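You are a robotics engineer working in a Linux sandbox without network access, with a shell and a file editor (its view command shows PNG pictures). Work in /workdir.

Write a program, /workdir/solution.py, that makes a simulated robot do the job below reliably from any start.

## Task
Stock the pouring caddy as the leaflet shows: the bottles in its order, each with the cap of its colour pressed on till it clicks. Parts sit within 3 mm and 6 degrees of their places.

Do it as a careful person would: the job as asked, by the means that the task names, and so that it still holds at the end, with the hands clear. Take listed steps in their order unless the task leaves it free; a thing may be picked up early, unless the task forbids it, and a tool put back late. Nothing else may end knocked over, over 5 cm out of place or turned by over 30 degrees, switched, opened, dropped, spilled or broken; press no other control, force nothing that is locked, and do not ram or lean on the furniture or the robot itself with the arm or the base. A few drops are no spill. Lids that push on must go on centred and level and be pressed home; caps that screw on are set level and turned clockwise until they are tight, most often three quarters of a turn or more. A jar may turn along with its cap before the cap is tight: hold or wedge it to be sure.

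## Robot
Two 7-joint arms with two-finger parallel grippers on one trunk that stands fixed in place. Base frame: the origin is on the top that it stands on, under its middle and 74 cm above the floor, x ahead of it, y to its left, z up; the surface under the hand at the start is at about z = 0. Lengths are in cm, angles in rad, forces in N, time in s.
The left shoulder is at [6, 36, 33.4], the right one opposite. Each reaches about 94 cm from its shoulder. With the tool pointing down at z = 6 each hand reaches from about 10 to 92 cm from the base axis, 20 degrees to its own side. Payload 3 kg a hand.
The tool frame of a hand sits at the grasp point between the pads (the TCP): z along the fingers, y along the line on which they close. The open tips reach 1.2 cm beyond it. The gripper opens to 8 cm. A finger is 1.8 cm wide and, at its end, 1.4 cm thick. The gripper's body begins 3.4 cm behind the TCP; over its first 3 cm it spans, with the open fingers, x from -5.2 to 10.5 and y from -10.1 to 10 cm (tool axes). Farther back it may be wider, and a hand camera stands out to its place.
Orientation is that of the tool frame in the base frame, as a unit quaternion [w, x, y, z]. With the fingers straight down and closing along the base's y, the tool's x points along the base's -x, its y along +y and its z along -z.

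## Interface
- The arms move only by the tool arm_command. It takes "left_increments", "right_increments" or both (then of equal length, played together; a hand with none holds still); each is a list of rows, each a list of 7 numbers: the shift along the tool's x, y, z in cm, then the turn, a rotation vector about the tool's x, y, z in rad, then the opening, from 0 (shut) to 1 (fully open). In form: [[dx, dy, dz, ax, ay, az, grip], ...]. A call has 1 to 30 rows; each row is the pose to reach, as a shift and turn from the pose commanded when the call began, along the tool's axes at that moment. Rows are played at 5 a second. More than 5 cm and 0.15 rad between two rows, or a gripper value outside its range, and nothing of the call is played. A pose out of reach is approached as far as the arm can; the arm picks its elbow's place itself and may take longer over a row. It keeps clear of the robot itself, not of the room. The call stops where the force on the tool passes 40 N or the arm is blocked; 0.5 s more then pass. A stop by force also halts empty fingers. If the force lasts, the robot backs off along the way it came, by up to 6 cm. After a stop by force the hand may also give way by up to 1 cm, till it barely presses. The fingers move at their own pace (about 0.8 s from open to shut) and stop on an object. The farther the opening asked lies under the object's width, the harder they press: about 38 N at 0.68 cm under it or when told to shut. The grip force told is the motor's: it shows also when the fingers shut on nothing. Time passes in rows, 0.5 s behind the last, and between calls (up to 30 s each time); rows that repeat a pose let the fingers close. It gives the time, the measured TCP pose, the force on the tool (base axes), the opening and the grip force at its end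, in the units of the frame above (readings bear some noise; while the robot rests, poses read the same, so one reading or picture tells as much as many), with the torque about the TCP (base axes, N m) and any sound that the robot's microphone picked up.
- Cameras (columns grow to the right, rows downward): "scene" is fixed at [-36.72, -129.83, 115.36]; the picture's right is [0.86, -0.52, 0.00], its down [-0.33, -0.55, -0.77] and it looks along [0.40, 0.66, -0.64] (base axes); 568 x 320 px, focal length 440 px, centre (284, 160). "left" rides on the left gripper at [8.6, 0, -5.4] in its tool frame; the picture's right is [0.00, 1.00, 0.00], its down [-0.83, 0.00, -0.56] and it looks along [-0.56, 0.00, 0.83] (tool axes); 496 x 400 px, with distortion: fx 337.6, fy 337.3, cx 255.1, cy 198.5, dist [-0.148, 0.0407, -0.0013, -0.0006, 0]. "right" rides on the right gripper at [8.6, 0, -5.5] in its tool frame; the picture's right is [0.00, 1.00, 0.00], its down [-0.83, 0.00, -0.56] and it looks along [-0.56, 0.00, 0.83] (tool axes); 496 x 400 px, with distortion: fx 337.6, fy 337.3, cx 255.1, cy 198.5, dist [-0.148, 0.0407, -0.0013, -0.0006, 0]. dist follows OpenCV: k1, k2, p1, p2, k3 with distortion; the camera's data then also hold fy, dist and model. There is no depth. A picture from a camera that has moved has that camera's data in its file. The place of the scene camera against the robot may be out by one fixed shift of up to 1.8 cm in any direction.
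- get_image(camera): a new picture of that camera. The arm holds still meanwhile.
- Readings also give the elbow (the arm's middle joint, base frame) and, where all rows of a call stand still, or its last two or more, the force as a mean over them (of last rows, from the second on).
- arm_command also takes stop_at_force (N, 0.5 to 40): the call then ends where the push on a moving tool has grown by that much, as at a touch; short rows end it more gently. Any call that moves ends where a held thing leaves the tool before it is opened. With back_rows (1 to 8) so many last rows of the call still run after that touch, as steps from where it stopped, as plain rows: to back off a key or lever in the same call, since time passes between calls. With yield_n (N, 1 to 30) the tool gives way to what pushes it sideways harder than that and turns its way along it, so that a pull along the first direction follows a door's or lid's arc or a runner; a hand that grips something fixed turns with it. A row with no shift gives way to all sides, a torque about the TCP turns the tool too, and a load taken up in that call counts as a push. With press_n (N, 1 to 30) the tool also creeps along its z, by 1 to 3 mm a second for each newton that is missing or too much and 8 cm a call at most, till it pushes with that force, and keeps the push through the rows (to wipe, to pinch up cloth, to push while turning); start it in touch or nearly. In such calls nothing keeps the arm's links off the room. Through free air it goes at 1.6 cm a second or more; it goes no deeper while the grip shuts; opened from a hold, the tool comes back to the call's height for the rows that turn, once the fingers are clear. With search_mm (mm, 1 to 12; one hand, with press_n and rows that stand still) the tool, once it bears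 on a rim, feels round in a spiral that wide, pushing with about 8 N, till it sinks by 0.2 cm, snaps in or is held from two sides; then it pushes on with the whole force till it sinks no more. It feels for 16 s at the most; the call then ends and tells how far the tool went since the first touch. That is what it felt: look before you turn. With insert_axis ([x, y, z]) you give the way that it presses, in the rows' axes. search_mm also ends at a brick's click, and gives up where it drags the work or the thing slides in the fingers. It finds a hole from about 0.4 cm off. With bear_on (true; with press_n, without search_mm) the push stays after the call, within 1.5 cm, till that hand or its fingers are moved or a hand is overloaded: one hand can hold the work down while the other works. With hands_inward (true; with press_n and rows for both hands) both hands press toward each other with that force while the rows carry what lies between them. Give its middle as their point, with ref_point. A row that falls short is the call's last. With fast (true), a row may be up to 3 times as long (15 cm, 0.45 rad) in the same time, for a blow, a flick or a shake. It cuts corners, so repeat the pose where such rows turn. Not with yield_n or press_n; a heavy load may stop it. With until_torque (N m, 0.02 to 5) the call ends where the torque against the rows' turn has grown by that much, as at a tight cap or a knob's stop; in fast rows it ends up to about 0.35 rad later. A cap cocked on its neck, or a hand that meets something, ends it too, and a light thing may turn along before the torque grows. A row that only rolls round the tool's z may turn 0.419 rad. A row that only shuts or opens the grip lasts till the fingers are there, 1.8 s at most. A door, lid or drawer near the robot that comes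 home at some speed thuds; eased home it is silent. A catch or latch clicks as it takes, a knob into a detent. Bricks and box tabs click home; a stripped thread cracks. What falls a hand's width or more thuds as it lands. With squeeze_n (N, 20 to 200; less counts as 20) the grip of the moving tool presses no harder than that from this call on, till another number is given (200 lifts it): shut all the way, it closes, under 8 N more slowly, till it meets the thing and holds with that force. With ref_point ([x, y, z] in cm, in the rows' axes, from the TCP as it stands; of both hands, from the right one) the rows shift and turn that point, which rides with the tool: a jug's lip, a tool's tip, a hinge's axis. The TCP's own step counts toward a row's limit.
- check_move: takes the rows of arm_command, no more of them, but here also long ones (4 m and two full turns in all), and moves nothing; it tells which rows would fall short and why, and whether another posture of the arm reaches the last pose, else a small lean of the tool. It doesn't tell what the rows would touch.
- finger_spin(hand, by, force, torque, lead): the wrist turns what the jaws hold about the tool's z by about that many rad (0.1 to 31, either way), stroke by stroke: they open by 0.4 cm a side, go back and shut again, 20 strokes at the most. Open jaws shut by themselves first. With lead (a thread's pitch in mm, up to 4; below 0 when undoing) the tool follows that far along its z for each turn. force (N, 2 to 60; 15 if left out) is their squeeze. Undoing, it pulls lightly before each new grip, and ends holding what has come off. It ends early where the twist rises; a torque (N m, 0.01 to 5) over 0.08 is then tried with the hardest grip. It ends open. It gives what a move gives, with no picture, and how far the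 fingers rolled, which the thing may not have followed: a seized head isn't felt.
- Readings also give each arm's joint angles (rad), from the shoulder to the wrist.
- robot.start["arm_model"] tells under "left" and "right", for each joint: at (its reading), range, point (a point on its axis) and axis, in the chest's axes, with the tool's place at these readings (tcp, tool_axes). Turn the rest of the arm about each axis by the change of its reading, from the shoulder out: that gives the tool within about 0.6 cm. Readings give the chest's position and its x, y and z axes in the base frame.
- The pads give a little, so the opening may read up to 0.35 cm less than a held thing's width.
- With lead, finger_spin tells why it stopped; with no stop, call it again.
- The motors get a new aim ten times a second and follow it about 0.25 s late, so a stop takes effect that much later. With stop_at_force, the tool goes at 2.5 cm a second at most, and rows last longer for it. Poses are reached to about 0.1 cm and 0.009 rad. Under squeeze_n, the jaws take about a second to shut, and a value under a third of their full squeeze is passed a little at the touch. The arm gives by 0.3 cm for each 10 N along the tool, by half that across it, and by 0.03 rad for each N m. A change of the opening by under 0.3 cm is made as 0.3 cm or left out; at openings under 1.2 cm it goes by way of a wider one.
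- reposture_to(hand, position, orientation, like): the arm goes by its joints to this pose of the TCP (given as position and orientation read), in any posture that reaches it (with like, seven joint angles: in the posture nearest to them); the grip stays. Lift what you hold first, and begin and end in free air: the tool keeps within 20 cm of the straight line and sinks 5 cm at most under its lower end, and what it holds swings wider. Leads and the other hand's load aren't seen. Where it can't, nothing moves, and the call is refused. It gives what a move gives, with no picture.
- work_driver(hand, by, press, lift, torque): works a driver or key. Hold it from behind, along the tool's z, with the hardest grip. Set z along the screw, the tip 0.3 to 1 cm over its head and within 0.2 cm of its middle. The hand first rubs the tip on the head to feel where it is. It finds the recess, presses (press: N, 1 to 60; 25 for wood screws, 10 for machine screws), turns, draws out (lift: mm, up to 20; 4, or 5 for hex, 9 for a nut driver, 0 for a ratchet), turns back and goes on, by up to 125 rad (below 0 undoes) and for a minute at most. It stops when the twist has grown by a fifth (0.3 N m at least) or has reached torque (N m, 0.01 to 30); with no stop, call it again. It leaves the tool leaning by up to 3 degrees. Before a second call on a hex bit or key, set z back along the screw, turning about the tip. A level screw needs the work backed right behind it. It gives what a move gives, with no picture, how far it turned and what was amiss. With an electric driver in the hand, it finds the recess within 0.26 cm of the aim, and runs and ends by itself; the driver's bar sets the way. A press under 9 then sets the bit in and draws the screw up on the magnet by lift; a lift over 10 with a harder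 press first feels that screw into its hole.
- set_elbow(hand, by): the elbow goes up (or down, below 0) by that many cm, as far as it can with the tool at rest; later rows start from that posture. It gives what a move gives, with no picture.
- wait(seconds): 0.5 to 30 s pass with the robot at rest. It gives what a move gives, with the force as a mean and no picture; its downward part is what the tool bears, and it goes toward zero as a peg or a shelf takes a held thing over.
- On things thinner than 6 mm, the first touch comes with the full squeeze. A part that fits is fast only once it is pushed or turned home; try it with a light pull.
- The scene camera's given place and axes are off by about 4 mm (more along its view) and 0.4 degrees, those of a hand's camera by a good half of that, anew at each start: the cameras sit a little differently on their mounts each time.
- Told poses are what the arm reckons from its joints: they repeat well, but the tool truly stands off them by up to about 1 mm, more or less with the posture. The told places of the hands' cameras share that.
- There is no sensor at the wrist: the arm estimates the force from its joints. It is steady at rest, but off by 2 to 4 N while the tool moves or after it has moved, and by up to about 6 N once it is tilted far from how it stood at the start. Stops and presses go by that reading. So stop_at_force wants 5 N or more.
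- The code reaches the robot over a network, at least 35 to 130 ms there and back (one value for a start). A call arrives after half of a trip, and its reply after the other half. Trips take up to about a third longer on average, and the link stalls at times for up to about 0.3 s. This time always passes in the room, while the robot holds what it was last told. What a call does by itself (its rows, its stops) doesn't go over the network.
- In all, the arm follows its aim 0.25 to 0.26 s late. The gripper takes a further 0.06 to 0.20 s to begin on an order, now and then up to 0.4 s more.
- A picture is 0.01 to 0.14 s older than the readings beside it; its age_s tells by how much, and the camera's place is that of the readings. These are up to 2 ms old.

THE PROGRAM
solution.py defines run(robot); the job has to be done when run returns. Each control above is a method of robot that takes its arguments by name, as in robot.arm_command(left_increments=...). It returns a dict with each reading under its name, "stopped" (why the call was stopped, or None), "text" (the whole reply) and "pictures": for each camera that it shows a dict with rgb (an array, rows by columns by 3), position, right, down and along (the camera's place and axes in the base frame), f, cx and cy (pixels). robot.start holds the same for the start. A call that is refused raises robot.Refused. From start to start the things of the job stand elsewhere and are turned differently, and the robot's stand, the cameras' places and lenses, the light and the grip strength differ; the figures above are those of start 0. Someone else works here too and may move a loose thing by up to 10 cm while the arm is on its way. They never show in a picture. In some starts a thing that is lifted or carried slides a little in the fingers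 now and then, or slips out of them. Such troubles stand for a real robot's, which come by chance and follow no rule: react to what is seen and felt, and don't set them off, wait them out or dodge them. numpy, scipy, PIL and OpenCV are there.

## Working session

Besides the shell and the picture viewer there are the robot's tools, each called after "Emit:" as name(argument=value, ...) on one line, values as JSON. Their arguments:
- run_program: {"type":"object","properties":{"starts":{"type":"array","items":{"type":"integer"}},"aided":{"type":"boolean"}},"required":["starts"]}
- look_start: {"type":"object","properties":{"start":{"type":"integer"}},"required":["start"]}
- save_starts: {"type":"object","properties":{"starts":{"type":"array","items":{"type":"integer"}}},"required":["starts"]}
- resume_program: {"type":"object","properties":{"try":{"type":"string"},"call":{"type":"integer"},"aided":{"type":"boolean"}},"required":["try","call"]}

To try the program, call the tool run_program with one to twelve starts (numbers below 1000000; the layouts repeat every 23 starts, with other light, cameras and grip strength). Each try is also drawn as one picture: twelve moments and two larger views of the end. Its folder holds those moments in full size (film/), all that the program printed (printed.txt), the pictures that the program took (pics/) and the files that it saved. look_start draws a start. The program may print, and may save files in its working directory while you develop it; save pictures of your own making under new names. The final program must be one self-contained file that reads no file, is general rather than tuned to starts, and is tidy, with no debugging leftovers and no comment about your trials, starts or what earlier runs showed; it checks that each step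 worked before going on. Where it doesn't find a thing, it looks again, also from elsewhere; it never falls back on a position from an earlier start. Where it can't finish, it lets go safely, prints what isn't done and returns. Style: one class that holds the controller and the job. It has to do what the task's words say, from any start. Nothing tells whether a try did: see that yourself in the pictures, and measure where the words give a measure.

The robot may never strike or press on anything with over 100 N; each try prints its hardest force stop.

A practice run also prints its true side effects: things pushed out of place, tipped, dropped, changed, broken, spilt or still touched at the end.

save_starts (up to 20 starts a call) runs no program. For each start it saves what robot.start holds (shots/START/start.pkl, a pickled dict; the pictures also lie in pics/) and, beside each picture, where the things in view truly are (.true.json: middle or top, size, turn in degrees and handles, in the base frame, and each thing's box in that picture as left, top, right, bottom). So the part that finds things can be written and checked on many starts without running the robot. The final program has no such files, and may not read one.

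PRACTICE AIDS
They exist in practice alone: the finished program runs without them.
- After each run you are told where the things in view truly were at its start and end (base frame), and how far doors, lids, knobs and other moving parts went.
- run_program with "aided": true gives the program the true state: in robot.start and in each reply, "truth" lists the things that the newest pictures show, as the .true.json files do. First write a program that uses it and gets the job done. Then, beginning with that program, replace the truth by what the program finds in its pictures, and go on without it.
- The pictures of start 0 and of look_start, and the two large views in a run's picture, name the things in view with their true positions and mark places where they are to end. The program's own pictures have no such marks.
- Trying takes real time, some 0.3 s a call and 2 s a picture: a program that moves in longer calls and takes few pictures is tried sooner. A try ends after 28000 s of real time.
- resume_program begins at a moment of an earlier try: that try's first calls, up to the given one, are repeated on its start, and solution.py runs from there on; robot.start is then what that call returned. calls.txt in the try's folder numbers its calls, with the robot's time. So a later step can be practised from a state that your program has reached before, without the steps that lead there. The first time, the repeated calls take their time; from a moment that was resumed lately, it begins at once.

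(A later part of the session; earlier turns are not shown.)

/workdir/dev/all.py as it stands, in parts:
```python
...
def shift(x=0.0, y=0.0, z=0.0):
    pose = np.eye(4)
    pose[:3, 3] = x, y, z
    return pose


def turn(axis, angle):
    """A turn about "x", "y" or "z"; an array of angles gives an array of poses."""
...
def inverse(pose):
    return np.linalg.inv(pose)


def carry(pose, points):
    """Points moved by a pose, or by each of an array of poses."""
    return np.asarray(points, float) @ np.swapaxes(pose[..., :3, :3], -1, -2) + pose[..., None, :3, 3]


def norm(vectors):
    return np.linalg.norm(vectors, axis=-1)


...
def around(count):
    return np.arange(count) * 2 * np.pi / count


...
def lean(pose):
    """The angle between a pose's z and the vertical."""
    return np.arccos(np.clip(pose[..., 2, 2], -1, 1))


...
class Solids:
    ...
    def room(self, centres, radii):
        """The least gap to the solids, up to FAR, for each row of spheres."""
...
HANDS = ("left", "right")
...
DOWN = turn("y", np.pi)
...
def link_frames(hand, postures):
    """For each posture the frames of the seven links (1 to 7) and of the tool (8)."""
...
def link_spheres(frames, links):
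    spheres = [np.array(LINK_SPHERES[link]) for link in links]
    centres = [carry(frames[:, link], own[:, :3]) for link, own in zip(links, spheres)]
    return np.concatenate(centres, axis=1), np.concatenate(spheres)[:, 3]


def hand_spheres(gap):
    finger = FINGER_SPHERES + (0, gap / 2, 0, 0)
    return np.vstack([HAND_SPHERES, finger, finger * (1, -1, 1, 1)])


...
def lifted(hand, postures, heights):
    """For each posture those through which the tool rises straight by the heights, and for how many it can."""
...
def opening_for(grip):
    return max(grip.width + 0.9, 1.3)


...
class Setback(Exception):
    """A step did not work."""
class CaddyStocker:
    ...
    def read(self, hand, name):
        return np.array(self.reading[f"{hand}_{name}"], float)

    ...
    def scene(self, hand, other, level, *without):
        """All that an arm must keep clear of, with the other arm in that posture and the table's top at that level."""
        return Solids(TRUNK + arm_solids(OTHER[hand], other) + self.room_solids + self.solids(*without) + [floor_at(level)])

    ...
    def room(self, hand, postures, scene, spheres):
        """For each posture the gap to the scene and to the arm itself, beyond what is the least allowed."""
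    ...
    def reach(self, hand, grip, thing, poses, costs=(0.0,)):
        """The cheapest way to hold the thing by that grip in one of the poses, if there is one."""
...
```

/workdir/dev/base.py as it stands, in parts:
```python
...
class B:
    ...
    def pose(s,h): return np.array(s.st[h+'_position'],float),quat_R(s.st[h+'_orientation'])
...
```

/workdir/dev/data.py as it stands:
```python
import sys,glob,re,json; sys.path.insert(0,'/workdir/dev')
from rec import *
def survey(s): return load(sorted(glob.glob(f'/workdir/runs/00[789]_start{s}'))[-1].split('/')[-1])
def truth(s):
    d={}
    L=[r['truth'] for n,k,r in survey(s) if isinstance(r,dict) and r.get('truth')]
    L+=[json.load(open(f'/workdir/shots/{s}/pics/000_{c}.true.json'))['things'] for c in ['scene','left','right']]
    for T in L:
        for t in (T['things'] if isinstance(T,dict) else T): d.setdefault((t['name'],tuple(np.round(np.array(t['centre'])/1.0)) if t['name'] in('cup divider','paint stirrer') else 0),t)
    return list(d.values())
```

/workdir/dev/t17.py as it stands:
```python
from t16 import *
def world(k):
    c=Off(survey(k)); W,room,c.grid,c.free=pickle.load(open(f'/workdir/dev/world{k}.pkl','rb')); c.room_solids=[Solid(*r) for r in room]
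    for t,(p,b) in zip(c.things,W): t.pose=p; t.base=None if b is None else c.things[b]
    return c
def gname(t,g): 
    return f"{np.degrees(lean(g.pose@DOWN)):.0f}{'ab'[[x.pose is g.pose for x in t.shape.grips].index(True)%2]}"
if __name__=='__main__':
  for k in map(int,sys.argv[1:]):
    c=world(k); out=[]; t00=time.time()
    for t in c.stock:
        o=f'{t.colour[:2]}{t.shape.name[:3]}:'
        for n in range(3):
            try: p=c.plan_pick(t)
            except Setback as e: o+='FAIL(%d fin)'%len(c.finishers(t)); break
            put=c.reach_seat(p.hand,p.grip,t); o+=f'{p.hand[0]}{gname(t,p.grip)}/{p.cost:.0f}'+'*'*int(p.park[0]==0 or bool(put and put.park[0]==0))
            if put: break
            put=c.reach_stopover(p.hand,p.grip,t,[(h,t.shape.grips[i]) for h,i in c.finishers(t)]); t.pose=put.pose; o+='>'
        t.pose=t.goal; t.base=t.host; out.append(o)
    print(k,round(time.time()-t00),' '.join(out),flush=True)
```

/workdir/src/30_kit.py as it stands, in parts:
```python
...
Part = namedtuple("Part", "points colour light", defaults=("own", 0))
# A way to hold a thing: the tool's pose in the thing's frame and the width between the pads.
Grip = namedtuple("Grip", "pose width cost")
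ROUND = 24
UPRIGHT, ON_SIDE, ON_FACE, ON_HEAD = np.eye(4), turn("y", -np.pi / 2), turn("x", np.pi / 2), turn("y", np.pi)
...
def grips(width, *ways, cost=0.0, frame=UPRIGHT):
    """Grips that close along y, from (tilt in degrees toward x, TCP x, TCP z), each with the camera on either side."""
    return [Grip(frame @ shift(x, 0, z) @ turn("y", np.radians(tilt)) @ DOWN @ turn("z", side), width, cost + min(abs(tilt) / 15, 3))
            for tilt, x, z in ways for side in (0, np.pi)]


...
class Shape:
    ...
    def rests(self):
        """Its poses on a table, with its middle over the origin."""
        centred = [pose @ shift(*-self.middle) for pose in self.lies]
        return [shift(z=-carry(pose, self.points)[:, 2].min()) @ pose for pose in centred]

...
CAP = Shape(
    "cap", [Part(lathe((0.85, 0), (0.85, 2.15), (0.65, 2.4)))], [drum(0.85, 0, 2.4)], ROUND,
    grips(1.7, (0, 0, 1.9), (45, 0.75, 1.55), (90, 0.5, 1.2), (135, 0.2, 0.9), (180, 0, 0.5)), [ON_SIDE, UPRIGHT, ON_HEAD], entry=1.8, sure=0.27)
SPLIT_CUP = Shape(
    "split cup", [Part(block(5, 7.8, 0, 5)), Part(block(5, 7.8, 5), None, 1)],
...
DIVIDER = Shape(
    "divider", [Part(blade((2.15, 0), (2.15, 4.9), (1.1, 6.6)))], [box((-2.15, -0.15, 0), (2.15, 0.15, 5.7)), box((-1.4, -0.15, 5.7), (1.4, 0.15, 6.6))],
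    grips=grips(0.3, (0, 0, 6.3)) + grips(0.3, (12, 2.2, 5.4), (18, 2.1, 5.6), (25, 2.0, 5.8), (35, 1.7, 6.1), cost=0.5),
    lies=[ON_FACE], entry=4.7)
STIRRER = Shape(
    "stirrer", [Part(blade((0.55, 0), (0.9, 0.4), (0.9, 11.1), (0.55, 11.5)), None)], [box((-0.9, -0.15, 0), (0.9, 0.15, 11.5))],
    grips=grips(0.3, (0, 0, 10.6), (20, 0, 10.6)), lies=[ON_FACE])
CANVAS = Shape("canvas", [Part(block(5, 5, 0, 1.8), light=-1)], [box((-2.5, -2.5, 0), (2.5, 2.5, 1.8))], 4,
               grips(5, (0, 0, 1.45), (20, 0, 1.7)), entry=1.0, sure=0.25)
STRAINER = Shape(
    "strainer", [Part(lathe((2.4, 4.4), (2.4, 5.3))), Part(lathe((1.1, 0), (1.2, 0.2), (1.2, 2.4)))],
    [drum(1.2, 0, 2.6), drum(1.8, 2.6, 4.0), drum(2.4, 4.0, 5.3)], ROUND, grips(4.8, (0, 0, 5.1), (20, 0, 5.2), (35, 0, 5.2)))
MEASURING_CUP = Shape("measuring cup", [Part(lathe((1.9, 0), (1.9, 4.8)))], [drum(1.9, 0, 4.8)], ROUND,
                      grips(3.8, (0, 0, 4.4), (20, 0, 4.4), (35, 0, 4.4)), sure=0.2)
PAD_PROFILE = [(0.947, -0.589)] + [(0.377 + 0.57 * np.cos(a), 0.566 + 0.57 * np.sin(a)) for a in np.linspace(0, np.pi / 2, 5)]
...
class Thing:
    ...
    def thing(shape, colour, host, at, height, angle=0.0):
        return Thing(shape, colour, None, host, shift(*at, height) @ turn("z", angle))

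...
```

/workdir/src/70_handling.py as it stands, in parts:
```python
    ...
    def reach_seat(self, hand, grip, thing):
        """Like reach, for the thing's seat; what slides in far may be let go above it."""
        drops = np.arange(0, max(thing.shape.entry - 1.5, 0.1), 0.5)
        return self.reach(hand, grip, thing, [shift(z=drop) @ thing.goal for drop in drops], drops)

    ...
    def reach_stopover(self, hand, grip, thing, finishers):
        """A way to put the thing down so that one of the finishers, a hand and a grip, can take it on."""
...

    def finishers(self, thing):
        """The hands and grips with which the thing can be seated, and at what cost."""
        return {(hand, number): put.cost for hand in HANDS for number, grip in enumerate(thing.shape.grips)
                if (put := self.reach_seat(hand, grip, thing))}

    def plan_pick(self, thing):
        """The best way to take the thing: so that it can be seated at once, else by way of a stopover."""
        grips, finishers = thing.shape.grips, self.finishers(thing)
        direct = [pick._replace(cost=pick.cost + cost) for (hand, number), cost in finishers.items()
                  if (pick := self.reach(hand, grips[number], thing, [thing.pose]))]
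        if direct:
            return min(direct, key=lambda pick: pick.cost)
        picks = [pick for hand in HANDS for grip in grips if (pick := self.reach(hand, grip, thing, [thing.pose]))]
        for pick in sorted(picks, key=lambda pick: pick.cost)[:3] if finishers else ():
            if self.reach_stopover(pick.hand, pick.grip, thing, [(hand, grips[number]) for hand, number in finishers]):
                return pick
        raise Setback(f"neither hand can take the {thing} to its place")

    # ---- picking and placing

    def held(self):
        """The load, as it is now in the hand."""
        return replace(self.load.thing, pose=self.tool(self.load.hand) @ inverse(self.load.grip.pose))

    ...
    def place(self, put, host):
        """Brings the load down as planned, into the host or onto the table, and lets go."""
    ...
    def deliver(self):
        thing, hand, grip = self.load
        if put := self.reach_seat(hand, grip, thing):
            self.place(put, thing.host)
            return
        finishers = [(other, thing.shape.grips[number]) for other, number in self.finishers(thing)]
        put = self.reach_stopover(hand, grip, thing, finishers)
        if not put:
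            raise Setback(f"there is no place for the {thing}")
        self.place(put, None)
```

```bash
cd /workdir && export OMP_NUM_THREADS=1 OPENBLAS_NUM_THREADS=1 && python3 - <<'E'
import re
p='src/30_kit.py'; s=open(p).read()
s=s.replace("""    grips(1.7, (0, 0, 1.9), (45, 0.75, 1.55), (90, 0.5, 1.2), (135, 0.2, 0.9), (180, 0, 0.5)), [ON_SIDE, UPRIGHT, ON_HEAD], entry=1.8, sure=0.27)""",
"""    grips(1.7, (0, 0, 1.9), (45, 0.75, 1.55), (90, 0.5, 1.2), (135, 0.2, 0.9), (180, 0, 0.5))
    + grips(2.4, (0, 0, 0.5), cost=4, frame=shift(z=1.2) @ ON_FACE), [ON_SIDE, UPRIGHT, ON_HEAD], entry=1.8, sure=0.27)""")
open(p,'w').write(s)
E
cd dev; (timeout 550 python3 t17.py 0 2 3 4 5 6 7 8 10 11 > /tmp/a.txt 2>&1 &  timeout 550 python3 t17.py 9 12 13 14 15 17 18 19 20 21 22 > /tmp/b.txt 2>&1; wait); cat /tmp/a.txt /tmp/b.txt
```

```text
0 22 grbot:r0a/3 rebot:l0a/2 yebot:l0a/3 pubot:l0a/2 orbot:r20b/6 blbot:l0a/2 grcap:l90b/6>l45b/9 recap:FAIL(8 fin) yecap:FAIL(8 fin) pucap:FAIL(8 fin) orcap:r90a/9>l45b/9 blcap:r45b/11 whspl:r0a/4 tediv:l18a/9 tediv:r18a/10 blcan:r0a/5 pistr:r0a/5 skmea:l0a/5* wosti:l0a/3 wosti:l0b/3*
2 20 grbot:l0a/2 rebot:l0b/2 yebot:l0b/2 pubot:l0b/3 orbot:l0b/3 blbot:l0b/3 grcap:l45b/10 recap:l90a/6>l45b/10 yecap:l90a/5>l45b/11 pucap:l45b/13 orcap:l90b/5>l45b/9 blcap:r90b/5>r45b/10 whspl:l0a/3 tediv:l18a/9 tediv:l25a/9 blcan:l0a/9 pistr:l0a/6 skmea:l0a/9 wosti:FAIL(4 fin) wosti:FAIL(4 fin)
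3 20 grbot:l0a/2 rebot:r20b/7* yebot:l0b/3 pubot:l20a/5 orbot:l35a/9 blbot:l0b/3 grcap:r90b/4>l45b/9 recap:FAIL(6 fin) yecap:r90b/7>r45b/10 pucap:FAIL(8 fin) orcap:l90b/4>r45b/10 blcap:l90a/4>r45b/9 whspl:l0a/4 tediv:l18a/11 tediv:l18a/11 blcan:r0a/5 pistr:r0a/5 skmea:l0a/6 wosti:r0a/4 wosti:r0a/3
4 20 grbot:l0b/4 rebot:l0a/3 yebot:l0b/6 pubot:l0b/6 orbot:l0a/2 blbot:l35a/8 grcap:l90a/6>l45b/8 recap:l45b/11 yecap:r45b/10 pucap:r90a/7>r45b/10 orcap:l45b/10 blcap:FAIL(8 fin) whspl:r0b/3* tediv:l18a/12 tediv:l18a/12 blcan:r0a/6 pistr:r0b/6 skmea:r0a/5 wosti:l0a/3 wosti:r0a/3
5 25 grbot:l0a/3 rebot:r0a/3 yebot:l0a/6 pubot:r0a/3 orbot:l0a/5 blbot:r20b/6 grcap:l90b/5>l45b/9 recap:FAIL(8 fin) yecap:FAIL(8 fin) pucap:r45b/11 orcap:l90a/6*>l45b/9 blcap:l90b/5>l45b/9 whspl:r0b/3 tediv:l18a/8 tediv:l18a/9 blcan:r0a/6 pistr:r0a/4 skmea:r0a/4 wosti:r0b/3 wosti:r0a/3
6 21 grbot:l0b/3 rebot:l0a/6 yebot:l0b/4 pubot:l0b/2 orbot:r35b/8* blbot:l0b/2 grcap:r45b/10 recap:l90a/6>l45b/10 yecap:r45b/10 pucap:FAIL(8 fin) orcap:r90a/6>r45b/10 blcap:l90a/6>r45b/9 whspl:r0b/3 tediv:l18a/11 tediv:r18a/12 blcan:r0a/4 pistr:r0a/4 skmea:l0a/6* wosti:l0a/2 wosti:l0a/3
7 23 grbot:r0b/3 rebot:r0a/4 yebot:l0b/2 pubot:l0a/3 orbot:l0a/5 blbot:l0b/2 grcap:l45b/10 recap:r90b/6>r45b/9 yecap:l90b/6>l45b/10 pucap:r90b/5>r45b/9 orcap:r90a/8>r45b/9 blcap:FAIL(8 fin) whspl:r0b/5 tediv:r18a/11 tediv:r18a/12 blcan:r0b/7 pistr:r0a/4 skmea:r0a/5 wosti:l0a/2 wosti:l0b/3
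8 21 grbot:l0b/3 rebot:l20a/5 yebot:r0a/3 pubot:l0a/2 orbot:l0a/2 blbot:r20b/6* grcap:l90a/6>l45b/9 recap:r90a/7>l45b/9 yecap:r45b/9 pucap:r45b/9 orcap:l45b/11 blcap:l45b/10 whspl:l0b/5* tediv:r18b/10 tediv:r18b/10 blcan:FAIL(0 fin) pistr:l0a/5 skmea:r0a/5 wosti:l0b/3 wosti:FAIL(0 fin)
10 22 grbot:l0a/4 rebot:r0a/3* yebot:l0a/2 pubot:l0a/2 orbot:l0b/2 blbot:l0a/3 grcap:r45b/10 recap:l90b/5>l45b/10 yecap:r90a/6>r45b/12 pucap:r90b/7>r45b/10 orcap:FAIL(8 fin) blcap:l45b/10 whspl:r0b/3 tediv:l18a/11 tediv:r18a/12 blcan:r0a/4 pistr:r0a/4 skmea:r20a/9 wosti:l0b/2 wosti:l0a/3
11 23 grbot:l0a/5 rebot:r0b/3 yebot:l0b/2 pubot:r0b/3 orbot:r0a/3* blbot:r0b/3 grcap:FAIL(8 fin) recap:l90a/6>l45b/10 yecap:r45b/10 pucap:l45b/11 orcap:r90a/5>r45b/9 blcap:r90b/7>r45b/9 whspl:r0b/3 tediv:r18a/9 tediv:r18a/10 blcan:l0a/5 pistr:l0a/4 skmea:l0a/5* wosti:l0b/3 wosti:l0a/3
9 16 grbot:l0a/2 rebot:l0a/2 yebot:l0b/3 pubot:l0a/5 orbot:l60a/13 blbot:l0a/4 grcap:FAIL(4 fin) recap:r90a/6>l45b/10 yecap:r90a/6>l45b/11 pucap:l45b/11 orcap:r45b/11 blcap:r45b/10 whspl:l0a/4 tediv:l18a/9 tediv:l18a/10 blcan:FAIL(0 fin) pistr:l0a/6 skmea:l20b/11 wosti:FAIL(4 fin) wosti:FAIL(0 fin)
12 24 grbot:l0a/4 rebot:l0b/4 yebot:l35a/8 pubot:r20b/6* orbot:l0b/2 blbot:l0a/2 grcap:l90b/6>l45b/9 recap:l90a/7>l45b/9 yecap:FAIL(8 fin) pucap:r90a/6>l45b/12 orcap:FAIL(8 fin) blcap:l45b/13 whspl:r0b/3 tediv:r18b/11 tediv:r18a/12 blcan:l0a/5 pistr:r0a/4 skmea:r0a/6 wosti:l0a/2 wosti:r0a/3
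13 20 grbot:r0a/3 rebot:l0a/3 yebot:l35b/9 pubot:l0a/5 orbot:l0a/2 blbot:l0a/3 grcap:l45b/13 recap:FAIL(8 fin) yecap:l45b/13 pucap:l90b/4>l45b/9 orcap:l45b/11 blcap:l45b/11 whspl:l0a/3>l0b/5 tediv:r18a/11 tediv:r18a/12 blcan:r0a/4 pistr:r0a/4 skmea:r0b/4 wosti:l0a/2 wosti:r0a/3
14 25 grbot:l20b/6 rebot:r0a/3 yebot:l0a/2 pubot:l0a/2 orbot:r0a/4 blbot:l0b/3 grcap:r90b/5>l45b/9 recap:FAIL(8 fin) yecap:r90a/5>l45b/9 pucap:l90b/5>l45b/9 orcap:l90a/5>l45b/9 blcap:r90a/6>r45b/9 whspl:l0a/4 tediv:l18a/9 tediv:l18a/9 blcan:r0a/6 pistr:r0a/5 skmea:r0a/5 wosti:l0b/3 wosti:l0a/3*
15 22 grbot:l0a/2 rebot:r0a/3 yebot:l0a/2 pubot:r0a/3 orbot:l0a/5 blbot:r0a/3 grcap:r45b/10 recap:r45b/10 yecap:r90a/4>l45b/10 pucap:r90a/7>l45b/10 orcap:r45b/10 blcap:r90b/9>l45b/9 whspl:r0a/5 tediv:r25a/9 tediv:r25a/9 blcan:r0a/5 pistr:l20a/7 skmea:l20a/7 wosti:l0b/3 wosti:l0a/3
17 21 grbot:l0b/3 rebot:r0b/5* yebot:r0a/4 pubot:l0b/3 orbot:l0b/4 blbot:l0a/2 grcap:l45b/11 recap:l90b/8>l45b/9 yecap:FAIL(8 fin) pucap:r90a/7>r45b/10 orcap:r90b/6>r45b/10 blcap:r90a/5>r45b/9 whspl:r0b/4* tediv:r18b/11 tediv:l18a/12 blcan:r0a/5 pistr:r0a/4 skmea:r20b/7* wosti:r0a/3 wosti:r0a/3
18 25 grbot:l0b/2 rebot:r0a/3 yebot:l0b/5 pubot:l0a/2 orbot:r0a/3 blbot:r0b/4 grcap:l90b/5>l45b/9 recap:r90a/6>r45b/9 yecap:l45b/13 pucap:FAIL(8 fin) orcap:r90a/6>r45b/9 blcap:l90b/5>r45b/9 whspl:r0a/3 tediv:r18a/9 tediv:r18a/10 blcan:r0a/4 pistr:r0a/4 skmea:l0a/5 wosti:l0b/2 wosti:l0b/3
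19 24 grbot:l0a/4 rebot:l0a/5 yebot:l0b/3 pubot:r0a/3 orbot:l0a/2 blbot:l0a/2 grcap:r45b/12 recap:FAIL(8 fin) yecap:FAIL(8 fin) pucap:r90b/5>l45b/12 orcap:l90b/5>l45b/9 blcap:r90b/5>r45b/9 whspl:r0b/4 tediv:r18b/10 tediv:r18a/12 blcan:l20b/8 pistr:r0a/4 skmea:r0a/5 wosti:l0b/2 wosti:r0a/3
20 27 grbot:r0a/3 rebot:r0b/3 yebot:l0b/2 pubot:l0b/4 orbot:l0b/2 blbot:r0a/3* grcap:l90b/6>l45b/9 recap:l90a/6>l45b/9 yecap:FAIL(8 fin) pucap:r90a/7>r45b/10 orcap:l90b/5>r45b/10 blcap:r45b/10 whspl:r0b/3 tediv:r18a/9 tediv:r18a/10 blcan:r0a/4 pistr:r0a/4 skmea:r0a/4 wosti:l0b/2 wosti:l0a/3
21 17 grbot:l0a/2 rebot:l35b/10 yebot:l0b/3 pubot:l0b/3 orbot:l0b/3 blbot:l0b/6 grcap:FAIL(4 fin) recap:l90b/6>l45b/9 yecap:l90b/5>l45b/10 pucap:FAIL(6 fin) orcap:r45b/10 blcap:r90b/5*>l45b/11 whspl:l0a/4 tediv:l18a/10 tediv:l18a/10 blcan:r0b/5 pistr:r0b/5* skmea:l20b/11 wosti:r20a/6 wosti:r0a/5
22 18 grbot:l0b/2 rebot:l35a/7 yebot:l0b/2 pubot:l0a/3 orbot:l0b/3 blbot:l0a/4 grcap:l90b/6>l45b/9 recap:FAIL(4 fin) yecap:FAIL(6 fin) pucap:l45b/13 orcap:l90b/5>l45b/9 blcap:FAIL(8 fin) whspl:l0a/3 tediv:l18a/9 tediv:l18a/10 blcan:r0a/6* pistr:l0a/5 skmea:l20b/11 wosti:l20a/8 wosti:l20b/12
```

```bash
cd /workdir/dev && export OMP_NUM_THREADS=1 OPENBLAS_NUM_THREADS=1 && for a in "0 7" "0 8" "0 9" "4 11"; do python3 t18.py $a | grep -v "pick table" | cut -d'|' -f1,2; done; python3 t18.py 2 18;  python3 t18.py 8 15;  python3 t18.py 8 19
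```

```text
red cap [ 17.55 -36.71   0.85] [35.06 -5.66  9.1 ] 74.64835628257408
l 45b | pick body -4.99 fing -0.07 
l 90a | pick body -4.67 fing -0.17 
l 90b | pick body -4.67 fing -0.17 
l 90a | pick body -0.07 fing 2.31 
l 90b | pick body -5.11 fing 2.31 
r 45b | pick body -4.99 fing -0.07 
r 90a | pick body -4.67 fing -0.17 
r 90b | pick body -4.67 fing -0.17 
r 90a | pick body -0.07 fing 2.31 
r 90b | pick body -5.11 fing 2.31 
yellow cap [ 15.32 -46.09   0.85] [ 35.01 -11.06   9.1 ] -6.935746734952484
l 45b | pick body -6.78 fing 1.68 
l 90a | pick body -0.71 fing 3.56 
l 90b | pick body 1.63 fing 3.56 noIK 
l 90a | pick body -0.55 fing 2.95 
l 90b | pick body -0.55 fing 2.95 
r 45b | pick body -6.78 fing 1.68 
r 90a | pick body -0.71 fing 3.56 
r 90b | pick body 1.63 fing 3.56 arm 1.8 n=6 NOTRACK 
r 90a | pick body -0.55 fing 2.95 
r 90b | pick body -0.55 fing 2.95 
purple cap [ 13.66 -23.36   0.85] [ 34.96 -16.46   9.1 ] -14.864146604297758
l 45b | pick body -3.08 fing 2.94 
l 90a | pick body -1.30 fing 3.54 
l 90b | pick body -1.30 fing 3.54 
l 90a | pick body -1.81 fing 4.39 
l 90b | pick body 1.57 fing 4.39 arm 1.4 n=9 NOTRACK 
r 45b | pick body -3.08 fing 2.94 
r 90a | pick body -1.30 fing 3.54 
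r 90b | pick body -1.30 fing 3.54 
r 90a | pick body -1.81 fing 4.39 
r 90b | pick body 1.57 fing 4.39 arm 3.0 n=10 NOTRACK 
blue cap [14.78 24.16  0.85] [33.6  12.33  9.1 ] 155.6829354054963
l 45b | pick body -0.84 fing 3.77 
l 90a | pick body 2.47 fing 5.00 arm 2.9 n=10 NOTRACK 
l 90b | pick body -1.52 fing 5.00 
l 90a | pick body -0.58 fing 3.53 
l 90b | pick body -0.58 fing 3.53 
r 45b | pick body -0.84 fing 3.77 
r 90a | pick body 2.47 fing 5.00 arm 0.4 n=8 NOTRACK 
r 90b | pick body -1.52 fing 5.00 
r 90a | pick body -0.58 fing 3.53 
r 90b | pick body -0.58 fing 3.53 
wood stirrer [45.78 45.23  6.25] [28.83 32.52  1.1 ] 4.5396092451535806
l 0a | pick body 2.51 fing 1.81 arm 4.2 n=43 OK 1.0 | put body 4.10 fing 3.05 arm 4.2 n=52 NOTRACK
l 0b | pick body 2.51 fing 1.81 arm 4.2 n=43 OK 1.0 | put body 4.10 fing 3.05 arm 4.2 n=52 NOTRACK
l 20a | pick body 2.30 fing 1.72 arm 4.2 n=95 OK 2.2 | put body 4.46 fing 3.08 arm 4.2 n=33 NOTRACK
l 20b | pick body 2.30 fing 1.72 arm 4.2 n=88 OK 3.0 | put body 4.46 fing 3.08 arm 4.2 n=32 NOTRACK
r 0a | pick body 2.51 fing 1.81 noIK | put body 4.10 fing 3.05 arm 3.7 n=24 OK 1.6
r 0b | pick body 2.51 fing 1.81 noIK | put body 4.10 fing 3.05 arm 3.7 n=24 OK 1.6
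r 20a | pick body 2.30 fing 1.72 noIK | put body 4.46 fing 3.08 arm 4.2 n=20 OK 3.6
r 20b | pick body 2.30 fing 1.72 noIK | put body 4.46 fing 3.08 arm 4.2 n=22 OK 3.4
black canvas [  8.75 -21.6    0.9 ] [15.01  0.57  3.2 ] 22.08289400104259
l 0a | pick body 1.37 fing 2.41 arm 2.9 n=14 NOTRACK | put body -0.57 fing 0.25
l 0b | pick body 1.37 fing 2.41 arm 2.9 n=14 NOTRACK | put body -0.57 fing 0.25
l 20a | pick body 1.70 fing 2.31 arm 4.2 n=15 OK 3.4 | put body -0.05 fing 0.39
l 20b | pick body 2.84 fing 2.33 arm 4.2 n=20 OK 3.4 | put body -0.14 fing 0.39
r 0a | pick body 1.37 fing 2.41 arm 2.9 n=26 NOTRACK | put body -0.57 fing 0.25
r 0b | pick body 1.37 fing 2.41 arm 2.9 n=26 NOTRACK | put body -0.57 fing 0.25
r 20a | pick body 1.70 fing 2.31 arm 4.2 n=19 OK 4.6 | put body -0.05 fing 0.39
r 20b | pick body 2.84 fing 2.33 arm 4.2 n=25 OK 4.4 | put body -0.14 fing 0.39
wood stirrer [48.81 -1.61  6.25] [11.24 -3.82  1.1 ] 4.916815366743405
l 0a | pick body 5.00 fing 5.00 arm 4.2 n=27 OK 1.1 | put body -1.23 fing 0.65
l 0b | pick body 5.00 fing 5.00 arm 4.2 n=27 OK 1.1 | put body -1.23 fing 0.65
l 20a | pick body 5.00 fing 5.00 arm 4.2 n=33 OK 2.4 | put body -0.62 fing 0.48
l 20b | pick body 5.00 fing 5.00 arm 4.2 n=17 OK 2.8 | put body -0.62 fing 0.48
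r 0a | pick body 5.00 fing 5.00 arm 4.2 n=30 OK 1.1 | put body -1.23 fing 0.65
r 0b | pick body 5.00 fing 5.00 arm 4.2 n=30 OK 1.1 | put body -1.23 fing 0.65
r 20a | pick body 5.00 fing 5.00 arm 4.2 n=43 OK 2.4 | put body -0.62 fing 0.48
r 20b | pick body 5.00 fing 5.00 arm 4.2 n=25 OK 2.7 | put body -0.62 fing 0.48
```

```bash
cd /workdir/dev && export OMP_NUM_THREADS=1 OPENBLAS_NUM_THREADS=1 && cat > t19.py <<'E'
from t18 import *
def parts(c,hand,Q,scene,sp):
    frames = link_frames(hand, Q)
    wrist, wr = link_spheres(frames, (5, 6)); upper, ur = link_spheres(frames, (1, 2))
    g = carry(frames[:, 8], sp[:, :3])
    far, fr = np.hstack([wrist[:, 3:], g[:, ::3]]), np.r_[wr[3:], sp[::3, 3]]
    own = norm(far[:, :, None] - upper[:, None]) - fr[:, None] - ur
    fore = norm(g[:, 7:, None] - wrist[:, None, :5]) - sp[7:, 3, None] - wr[:5]
    return np.array([scene.room(*link_spheres(frames, range(2, 7))) - 0.8, scene.room(g, sp[:, 3]), own.min((1, 2)), fore.min((1, 2))])
k,n,hand,gi,mode=int(sys.argv[1]),int(sys.argv[2]),sys.argv[3],int(sys.argv[4]),sys.argv[5]
c=world(k)
for t in c.stock[:n]: t.pose=t.goal
t=c.stock[n]; g=t.shape.grips[gi]
def d(hand,grip,thing,park,postures,poses,costs):
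    sc=c.scene(hand,park,0,thing); sp=hand_spheres(opening_for(grip)); gaps=c.room(hand,postures,sc,sp[:7]); Q=postures[gaps>0]
    if not len(Q): return
    P,N=lifted(hand,Q,np.linspace(0,12,13)); print('counts',N)
    for i in np.argsort(-N)[:2]:
        print(Q[i],N[i]); print(parts(c,hand,P[i],sc,sp).round(1)); print(P[i,-1])
c.descent=d
c.reach(hand,g,t,[t.pose if mode=='pick' else t.goal])
E
python3 t19.py 2 18 left 0 put | head -16;  python3 t19.py 0 8 right 5 pick | head -16; python3 t19.py 0 9 right 11 pick | head -16;  python3 t19.py 8 15 right 0 pick | head -16
```

```text
counts [3 3 3 4 2 4 2 3 2 4 3 4 4 1 1 2 2 1 3 4 1 1 2 1 1 1 1 1]
[-1.21  0.22  1.54  2.75  2.6  -0.44 -0.79] 4
[[ 4.2  4.2  4.2  4.2  4.2  4.2  4.2  4.2  4.2  4.2  4.2  4.2  4.2]
 [ 2.8  3.2  3.4  3.9  4.5  5.   5.   5.   5.   5.   5.   5.   5. ]
 [ 3.8  3.1  2.5  2.2  1.9  1.7  1.5  1.5  1.5  1.4  1.2  1.2  1.2]
 [16.4 16.3 16.  15.7 15.4 15.  14.7 14.3 13.9 13.5 13.2 12.8 12.4]]
[-1.86  0.53  2.27  2.69  2.62 -0.88 -0.77]
[-1.63 -0.21  1.62  2.75 -2.62 -0.44  1.03] 4
[[ 4.2  4.2  4.2  4.2  4.2  4.2  4.2  4.2  4.2  4.2  4.2  4.2  4.2]
 [ 2.8  3.2  3.4  3.9  4.5  5.   5.   5.   5.   5.   5.   5.   5. ]
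 [ 5.4  5.2  5.2  5.1  4.9  4.8  4.7  4.6  4.7  4.7  4.7  4.4  3.9]
 [15.7 15.6 15.5 15.3 15.1 14.8 14.6 14.3 14.  13.8 13.5 13.3 13. ]]
[-0.97 -0.52  0.86  2.69 -2.63 -0.87  1.01]
counts [3 3 3 4 2 4 2 3 2 4 3 4 4 1 1 2 2 1 3 4 1 1 2 1 1 1 1 1]
[-1.21  0.22  1.54  2.75  2.6  -0.44 -0.79] 4
[[ 4.2  4.2  4.2  4.2  4.2  4.2  4.2  4.2  4.2  4.2  4.2  4.2  4.2]
counts [2 2 3 3 3 3]
[-1.34  0.31  0.19  2.96 -2.69  0.13 -1.49] 3
[[ 1.9  2.   2.2  2.5  2.9  3.   2.5  2.4  3.2  4.2  4.2  4.2  4.2]
 [ 0.2  1.1  1.8  1.8  1.8  1.8  1.8  1.8  1.8  0.4  2.1  2.   2. ]
 [ 3.   2.8  2.5  2.6  3.1 -1.7 -5.1 -5.3 -3.4 -1.6 -2.9 -2.8 -2.6]
 [17.2 17.3 17.4 17.5 17.8 18.4 18.8 18.8 18.4 16.  16.7 16.3 16. ]]
[ 1.22  0.47 -2.39  3.08 -2.46 -0.52 -1.71]
[-0.33  0.3  -0.18  2.96  2.7   0.13  0.05] 3
[[ 1.9  2.   2.2  2.5  2.9  3.1  4.   4.2  4.2  4.2  4.2  4.2  4.2]
 [ 0.1  1.1  1.8  1.8  1.8  1.8  2.3  2.2  2.5  2.6  2.   2.   2. ]
 [ 1.9  1.8  1.7  1.9  2.6  3.1 -1.2 -3.8 -3.4  0.4 -0.4 -0.3 -0.1]
 [18.7 18.6 18.5 18.5 18.6 18.7 17.5 16.3 16.3 16.3 16.3 16.1 15.9]]
[-1.52 -0.33  0.49  3.02  3.51 -0.43 -1.26]
counts [2 2 3 3 3 3]
[-1.34  0.31  0.19  2.96 -2.69  0.13 -1.49] 3
[[ 1.9  2.   2.2  2.5  2.9  3.   2.5  2.4  3.2  4.2  4.2  4.2  4.2]
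counts [3 2 3 3 3 2 3 3 1 1]
[ 0.44  0.31  0.22  2.95 -2.59  0.13 -1.21] 3
[[ 3.   3.   3.2  3.5  3.8  1.2  1.7  2.9  3.8  4.2  4.2  4.2  4.2]
 [ 0.1  1.1  2.1  3.1  3.1  3.   2.9  3.1  3.2  3.3  3.5  3.7  3.7]
 [ 3.5  3.2  3.   3.1  2.3 -3.7 -6.9 -6.9 -7.9 -9.1 -9.1 -8.9 -8.7]
 [16.8 16.9 16.9 17.  17.4 18.6 19.3 19.5 19.5 18.7 17.8 16.7 16.1]]
[ 0.74 -1.75 -1.08  3.6  -1.06  1.53 -3.32]
[ 0.56  0.31  0.16  2.93 -2.67  0.11 -1.07] 3
[[ 3.   3.   3.2  3.5  3.8  4.1  4.2  4.2  4.2  4.2  4.2  4.2  4.2]
 [ 0.1  1.1  2.1  3.1  3.1  3.2  3.2  3.3  3.5  3.1  3.2  3.2  3.2]
 [ 4.1  3.9  3.8  4.1  3.7  0.6 -0.7 -2.5 -1.8 -1.1 -0.9 -0.7 -0.5]
 [16.8 16.8 16.8 16.8 16.9 16.9 16.4 16.5 17.  17.  16.7 16.4 16. ]]
[ 1.92 -0.34 -0.65  3.01 -3.62 -0.45  0.42]
counts [3 2 3 3 3 2 3 3 1 1]
[ 0.44  0.31  0.22  2.95 -2.59  0.13 -1.21] 3
[[ 3.   3.   3.2  3.5  3.8  1.2  1.7  2.9  3.8  4.2  4.2  4.2  4.2]
counts [3 2 3 3 3 3 2 3 3 3 2 2 3 3 1 3 3 3 3 3 3 2 3 3 1 1]
[ 0.8   0.3   0.22  2.95 -2.6   0.13 -1.49] 3
[[ 2.9  2.9  3.1  3.4  3.7  1.1  1.8  3.   3.9  4.2  4.2  4.2  4.2]
 [ 0.2  1.2  1.4  1.4  1.3  1.2  1.2  1.9  2.6  3.5  4.   4.1  4.1]
 [ 3.4  3.1  2.9  3.1  1.9 -4.3 -6.7 -7.3 -8.3 -9.2 -9.1 -8.9 -8.7]
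 [17.2 17.3 17.4 17.6 18.1 19.  18.8 18.5 18.  16.8 15.7 14.9 14. ]]
[ 1.09 -1.77 -1.1   3.6  -1.08  1.55 -3.61]
[ 0.92  0.3   0.16  2.94 -2.68  0.1  -1.35] 3
[[ 2.9  2.9  3.1  3.4  3.7  4.1  4.2  4.2  4.2  4.2  4.2  4.2  4.2]
 [ 0.3  1.2  1.4  1.4  1.4  1.4  1.5  1.9  2.7  3.4  3.4  3.4  3.4]
 [ 4.   3.8  3.7  4.   3.4  0.9 -1.  -2.7 -1.3 -1.  -0.8 -0.6 -0.5]
 [17.  17.  17.1 17.2 17.5 17.3 16.5 16.3 16.8 16.5 16.3 15.9 15.6]]
[ 2.25 -0.34 -0.63  3.01 -3.61 -0.46  0.11]
counts [3 2 3 3 3 3 2 3 3 3 2 2 3 3 1 3 3 3 3 3 3 2 3 3 1 1]
[ 0.8   0.3   0.22  2.95 -2.6   0.13 -1.49] 3
[[ 2.9  2.9  3.1  3.4  3.7  1.1  1.8  3.   3.9  4.2  4.2  4.2  4.2]
```

```bash
cd /workdir && export OMP_NUM_THREADS=1 OPENBLAS_NUM_THREADS=1 && python3 - <<'E'
p='src/30_kit.py'; s=open(p).read()
s=s.replace("""    + grips(2.4, (0, 0, 0.5), cost=4, frame=shift(z=1.2) @ ON_FACE), [ON_SIDE, UPRIGHT, ON_HEAD], entry=1.8, sure=0.27)""",
"""    + [grip for angle in around(12) for grip in grips(
        2.8, (0, 0, 0.55), (25, 0, 0.55), (45, 0, 0.6), cost=5, frame=shift(z=1.2) @ inverse(ON_SIDE) @ turn("z", angle))[::2]],
    [ON_SIDE, UPRIGHT, ON_HEAD], entry=1.8, sure=0.27)""")
s=s.replace("""grips=grips(0.3, (0, 0, 10.6), (20, 0, 10.6)), lies=[ON_FACE])""",
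"""lies=[ON_FACE],
    grips=grips(0.3, *((tilt, 0, 10.6) for tilt in (0, 20, 40, 60))) + grips(1.8, (0, 0, 10.6), (20, 0, 10.6), (40, 0, 10.6), cost=2, frame=turn("z", np.pi / 2)))""")
s=s.replace("grips(5, (0, 0, 1.45), (20, 0, 1.7))","grips(5, (0, 0, 1.45), (0, 1.2, 1.7), (20, 0, 1.7), (20, 1.2, 1.7), (35, 0.8, 1.7), (50, 0.8, 1.7))")
s=s.replace("(20, 0, 5.2), (35, 0, 5.2))","(20, 0, 5.2), (35, 0, 5.2), (50, 0, 5.2))").replace("(20, 0, 4.4), (35, 0, 4.4))","(20, 0, 4.4), (35, 0, 4.4), (50, 0, 4.4))")
open(p,'w').write(s)
E
grep -n "def grips" -A5 src/30_kit.py; cd dev; python3 - <<'E'
from lib import *
for g in CAP.grips[10:16]:
    T=CAP.rests[0]@g.pose; print(T[:3,3],T[:3,0],T[:3,2])
E
```

```text
25:def grips(width, *ways, cost=0.0, frame=UPRIGHT):
26-    """Grips that close along y, from (tilt in degrees toward x, TCP x, TCP z), each with the camera on either side."""
27-    return [Grip(frame @ shift(x, 0, z) @ turn("y", np.radians(tilt)) @ DOWN @ turn("z", side), width, cost + min(abs(tilt) / 15, 3))
28-            for tilt, x, z in ways for side in (0, np.pi)]
29-
30-
[0.  0.  1.4] [-1.  0. -0.] [ 0.  0. -1.]
[0.  0.  1.4] [-0.91  0.    0.42] [-0.42  0.   -0.91]
[0.   0.   1.45] [-0.71  0.    0.71] [-0.71  0.   -0.71]
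[0.  0.  1.4] [-0.87 -0.5  -0.  ] [ 0.  0. -1.]
[0.  0.  1.4] [-0.78 -0.45  0.42] [-0.37 -0.21 -0.91]
[0.   0.   1.45] [-0.61 -0.35  0.71] [-0.61 -0.35 -0.71]
```

```bash
cd /workdir && export OMP_NUM_THREADS=1 OPENBLAS_NUM_THREADS=1 && python3 - <<'E'
p='src/30_kit.py'; s=open(p).read()
s=s.replace("""# A way to hold a thing: the tool's pose in the thing's frame and the width between the pads.
Grip = namedtuple("Grip", "pose width cost")""","""# A way to hold a thing: the tool's pose in the thing's frame and the width between the pads.
# In a loose grip the thing may twist, so that is good only for taking it to a handier place.
Grip = namedtuple("Grip", "pose width cost loose", defaults=(False,))""")
s=s.replace("""    + [grip for angle in around(12) for grip in grips(""","""    + [grip._replace(loose=True) for angle in around(12) for grip in grips(""")
open(p,'w').write(s)
p='src/70_handling.py'; s=open(p).read()
a=s.index("    def finishers(self"); b=s.index("    # ---- picking and placing")
s=s[:a]+'''    def finishers(self, thing):
        """The hands and grips with which the thing can be seated."""
        return [(hand, grip) for hand in HANDS for grip in thing.shape.grips if self.reach_seat(hand, grip, thing)]

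    def plan_pick(self, thing):
        """The best way to take the thing: so that it can be seated at once, else by way of a stopover."""
        picks, direct = [], []
        for grip, hand in itertools.product(sorted(thing.shape.grips, key=lambda grip: grip.cost), HANDS):
            if direct and 2 * grip.cost + 2 > min(direct)[0] or grip.loose and any(pick.cost < 8 for pick in picks):
                break
            if pick := self.reach(hand, grip, thing, [thing.pose]):
                picks.append(pick)
                if put := self.reach_seat(hand, grip, thing):
                    direct.append((pick.cost + put.cost, len(picks) - 1))
        if direct:
            return picks[min(direct)[1]]
        finishers = self.finishers(thing)
        for pick in sorted(picks, key=lambda pick: pick.cost)[:4] if finishers else ():
            if self.reach_stopover(pick.hand, pick.grip, thing, finishers):
                return pick
        raise Setback(f"neither hand can take the {thing} to its place")

'''+s[b:]
s=s.replace("""        return self.reach(hand, grip, thing, [shift(z=drop) @ thing.goal for drop in drops], drops)""",
"""        return None if grip.loose else self.reach(hand, grip, thing, [shift(z=drop) @ thing.goal for drop in drops], drops)""")
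s=s.replace("""        finishers = [(other, thing.shape.grips[number]) for other, number in self.finishers(thing)]
        put = self.reach_stopover(hand, grip, thing, finishers)""","""        put = self.reach_stopover(hand, grip, thing, self.finishers(thing))""")
open(p,'w').write(s)
p='dev/t17.py'; s=open(p).read()
s=s.replace("[(h,t.shape.grips[i]) for h,i in c.finishers(t)]","c.finishers(t)")
s=s.replace("""return f"{np.degrees(lean(g.pose@DOWN)):.0f}{'ab'[[x.pose is g.pose for x in t.shape.grips].index(True)%2]}\"""","""i=[x.pose is g.pose for x in t.shape.grips].index(True)
    return f"L{i}" if g.loose else f"{np.degrees(lean(g.pose@DOWN)):.0f}{'ab'[i%2]}"+'e'*(g.width!=t.shape.grips[0].width)""")
s=s.replace("out.append(o)","out.append(o if 'FAIL' in o or 'L' in o or float(o.split('/')[-1].strip('*'))>(13 if t.shape in (CAP,DIVIDER) else 7) else '')").replace("' '.join(out)","' '.join(filter(None,out))")
open(p,'w').write(s)
E
cd dev; (timeout 550 python3 t17.py 0 2 3 4 5 6 7 8 10 11 > /tmp/a.txt 2>&1 &  timeout 550 python3 t17.py 9 12 13 14 15 17 18 19 20 21 22 > /tmp/b.txt 2>&1; wait); cat /tmp/a.txt /tmp/b.txt
```

```text
0 14 recap:FAIL(8 fin) yecap:rL19/9>l45b/4 pucap:lL37/7>l45b/4 orcap:rL37/8>l45b/4
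2 12 orcap:lL13/8>l45b/4
3 15 recap:lL25/7>l45b/4 pucap:rL41/10>l45b/4
4 13 grcap:lL16/7>l45b/4 pucap:lL19/8>l45b/4 blcap:rL32/9>r45b/5
5 20 recap:rL17/8>l45b/4 yecap:lL13/8>l45b/4 orcap:lL19/7>l45b/4
6 14 pucap:lL31/7>l45b/4 blcap:lL13/7>r45b/4
7 16 yecap:lL16/7>l45b/4 orcap:lL25/8>l45b/4 blcap:FAIL(8 fin)
8 11 recap:lL13/7>l45b/4
10 13 orcap:rL19/7>r45b/4
11 13 grcap:rL41/10>l45b/4 recap:lL16/7>l45b/4 blcap:lL19/8>l45b/4
9 10 grcap:lL37/8>l45b/4 recap:rL16/7>l45b/5 yecap:rL16/7>l45b/5
12 14 recap:lL16/8>l45b/4 yecap:lL12/13>l45b/4 pucap:rL16/8>r45b/4 orcap:lL34/7>r45b/4
13 12 recap:lL33/10>l45b/4
14 19 recap:rL19/9>l45b/4 blcap:lL19/8>r45b/5
15 15 blcap:lL16/8>l45b/4
17 15 recap:lL34/8>l45b/4 yecap:rL16/8>r45b/4 pucap:rL13/7>r45b/4 orcap:lL16/7>l45b/4
18 15 recap:lL13/8>l45b/4 pucap:lL19/8*>l45b/4
19 15 recap:FAIL(8 fin) yecap:lL40/7>l45b/4
20 17 recap:lL16/8>l45b/4 yecap:rL35/9>l45b/4 pucap:rL16/8>r45b/4
21 12 grcap:rL14/8>l45b/5 recap:lL19/8>l45b/4 pucap:lL34/7>l45b/4
22 14 recap:FAIL(4 fin) yecap:FAIL(6 fin) blcap:lL19/8>l45b/5
```

```bash
cd /workdir/dev && export OMP_NUM_THREADS=1 OPENBLAS_NUM_THREADS=1 && for a in "0 7" "7 11" "19 7" "22 7" "22 8"; do python3 t18.py $a | grep -v "pick table" | cut -d'|' -f1,2 | grep -E "arm|cap"; done
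```

```text
red cap [ 17.55 -36.71   0.85] [35.06 -5.66  9.1 ] 74.64835628257408
l L20 | pick body 0.66 fing 2.05 arm -0.9 n=0 NOTRACK 
l L21 | pick body 0.35 fing 1.91 arm -2.2 n=0 NOTRACK 
r L20 | pick body 0.66 fing 2.05 arm 1.6 n=8 NOTRACK 
blue cap [9.85 4.35 0.85] [32.8   0.59  9.1 ] 123.35743967154103
red cap [ 8.67 -4.38  0.85] [34.58 24.81  9.1 ] 2.976761412624665
red cap [ 8.99 23.84  0.85] [35.02 55.    9.1 ] 137.628505703956
l L24 | pick body 2.49 fing 0.77 arm -0.6 n=0 NOTRACK 
l L40 | pick body 0.52 fing 1.14 arm 0.7 n=3 NOTRACK 
r L24 | pick body 2.49 fing 0.77 arm -0.6 n=0 NOTRACK 
r L40 | pick body 0.52 fing 1.14 arm -0.0 n=0 NOTRACK 
yellow cap [17.03 43.08  0.85] [35.02 49.6   9.1 ] 39.2387631402962
l 90b | pick body 1.49 fing 2.42 arm 1.3 n=5 NOTRACK 
l L14 | pick body 0.72 fing 1.56 arm 4.2 n=15 NOTRACK 
l L25 | pick body 1.60 fing 2.69 arm 1.3 n=5 NOTRACK 
l L28 | pick body 1.49 fing 2.00 arm 1.3 n=5 NOTRACK 
l L31 | pick body 0.72 fing 1.94 arm 1.3 n=5 NOTRACK 
```

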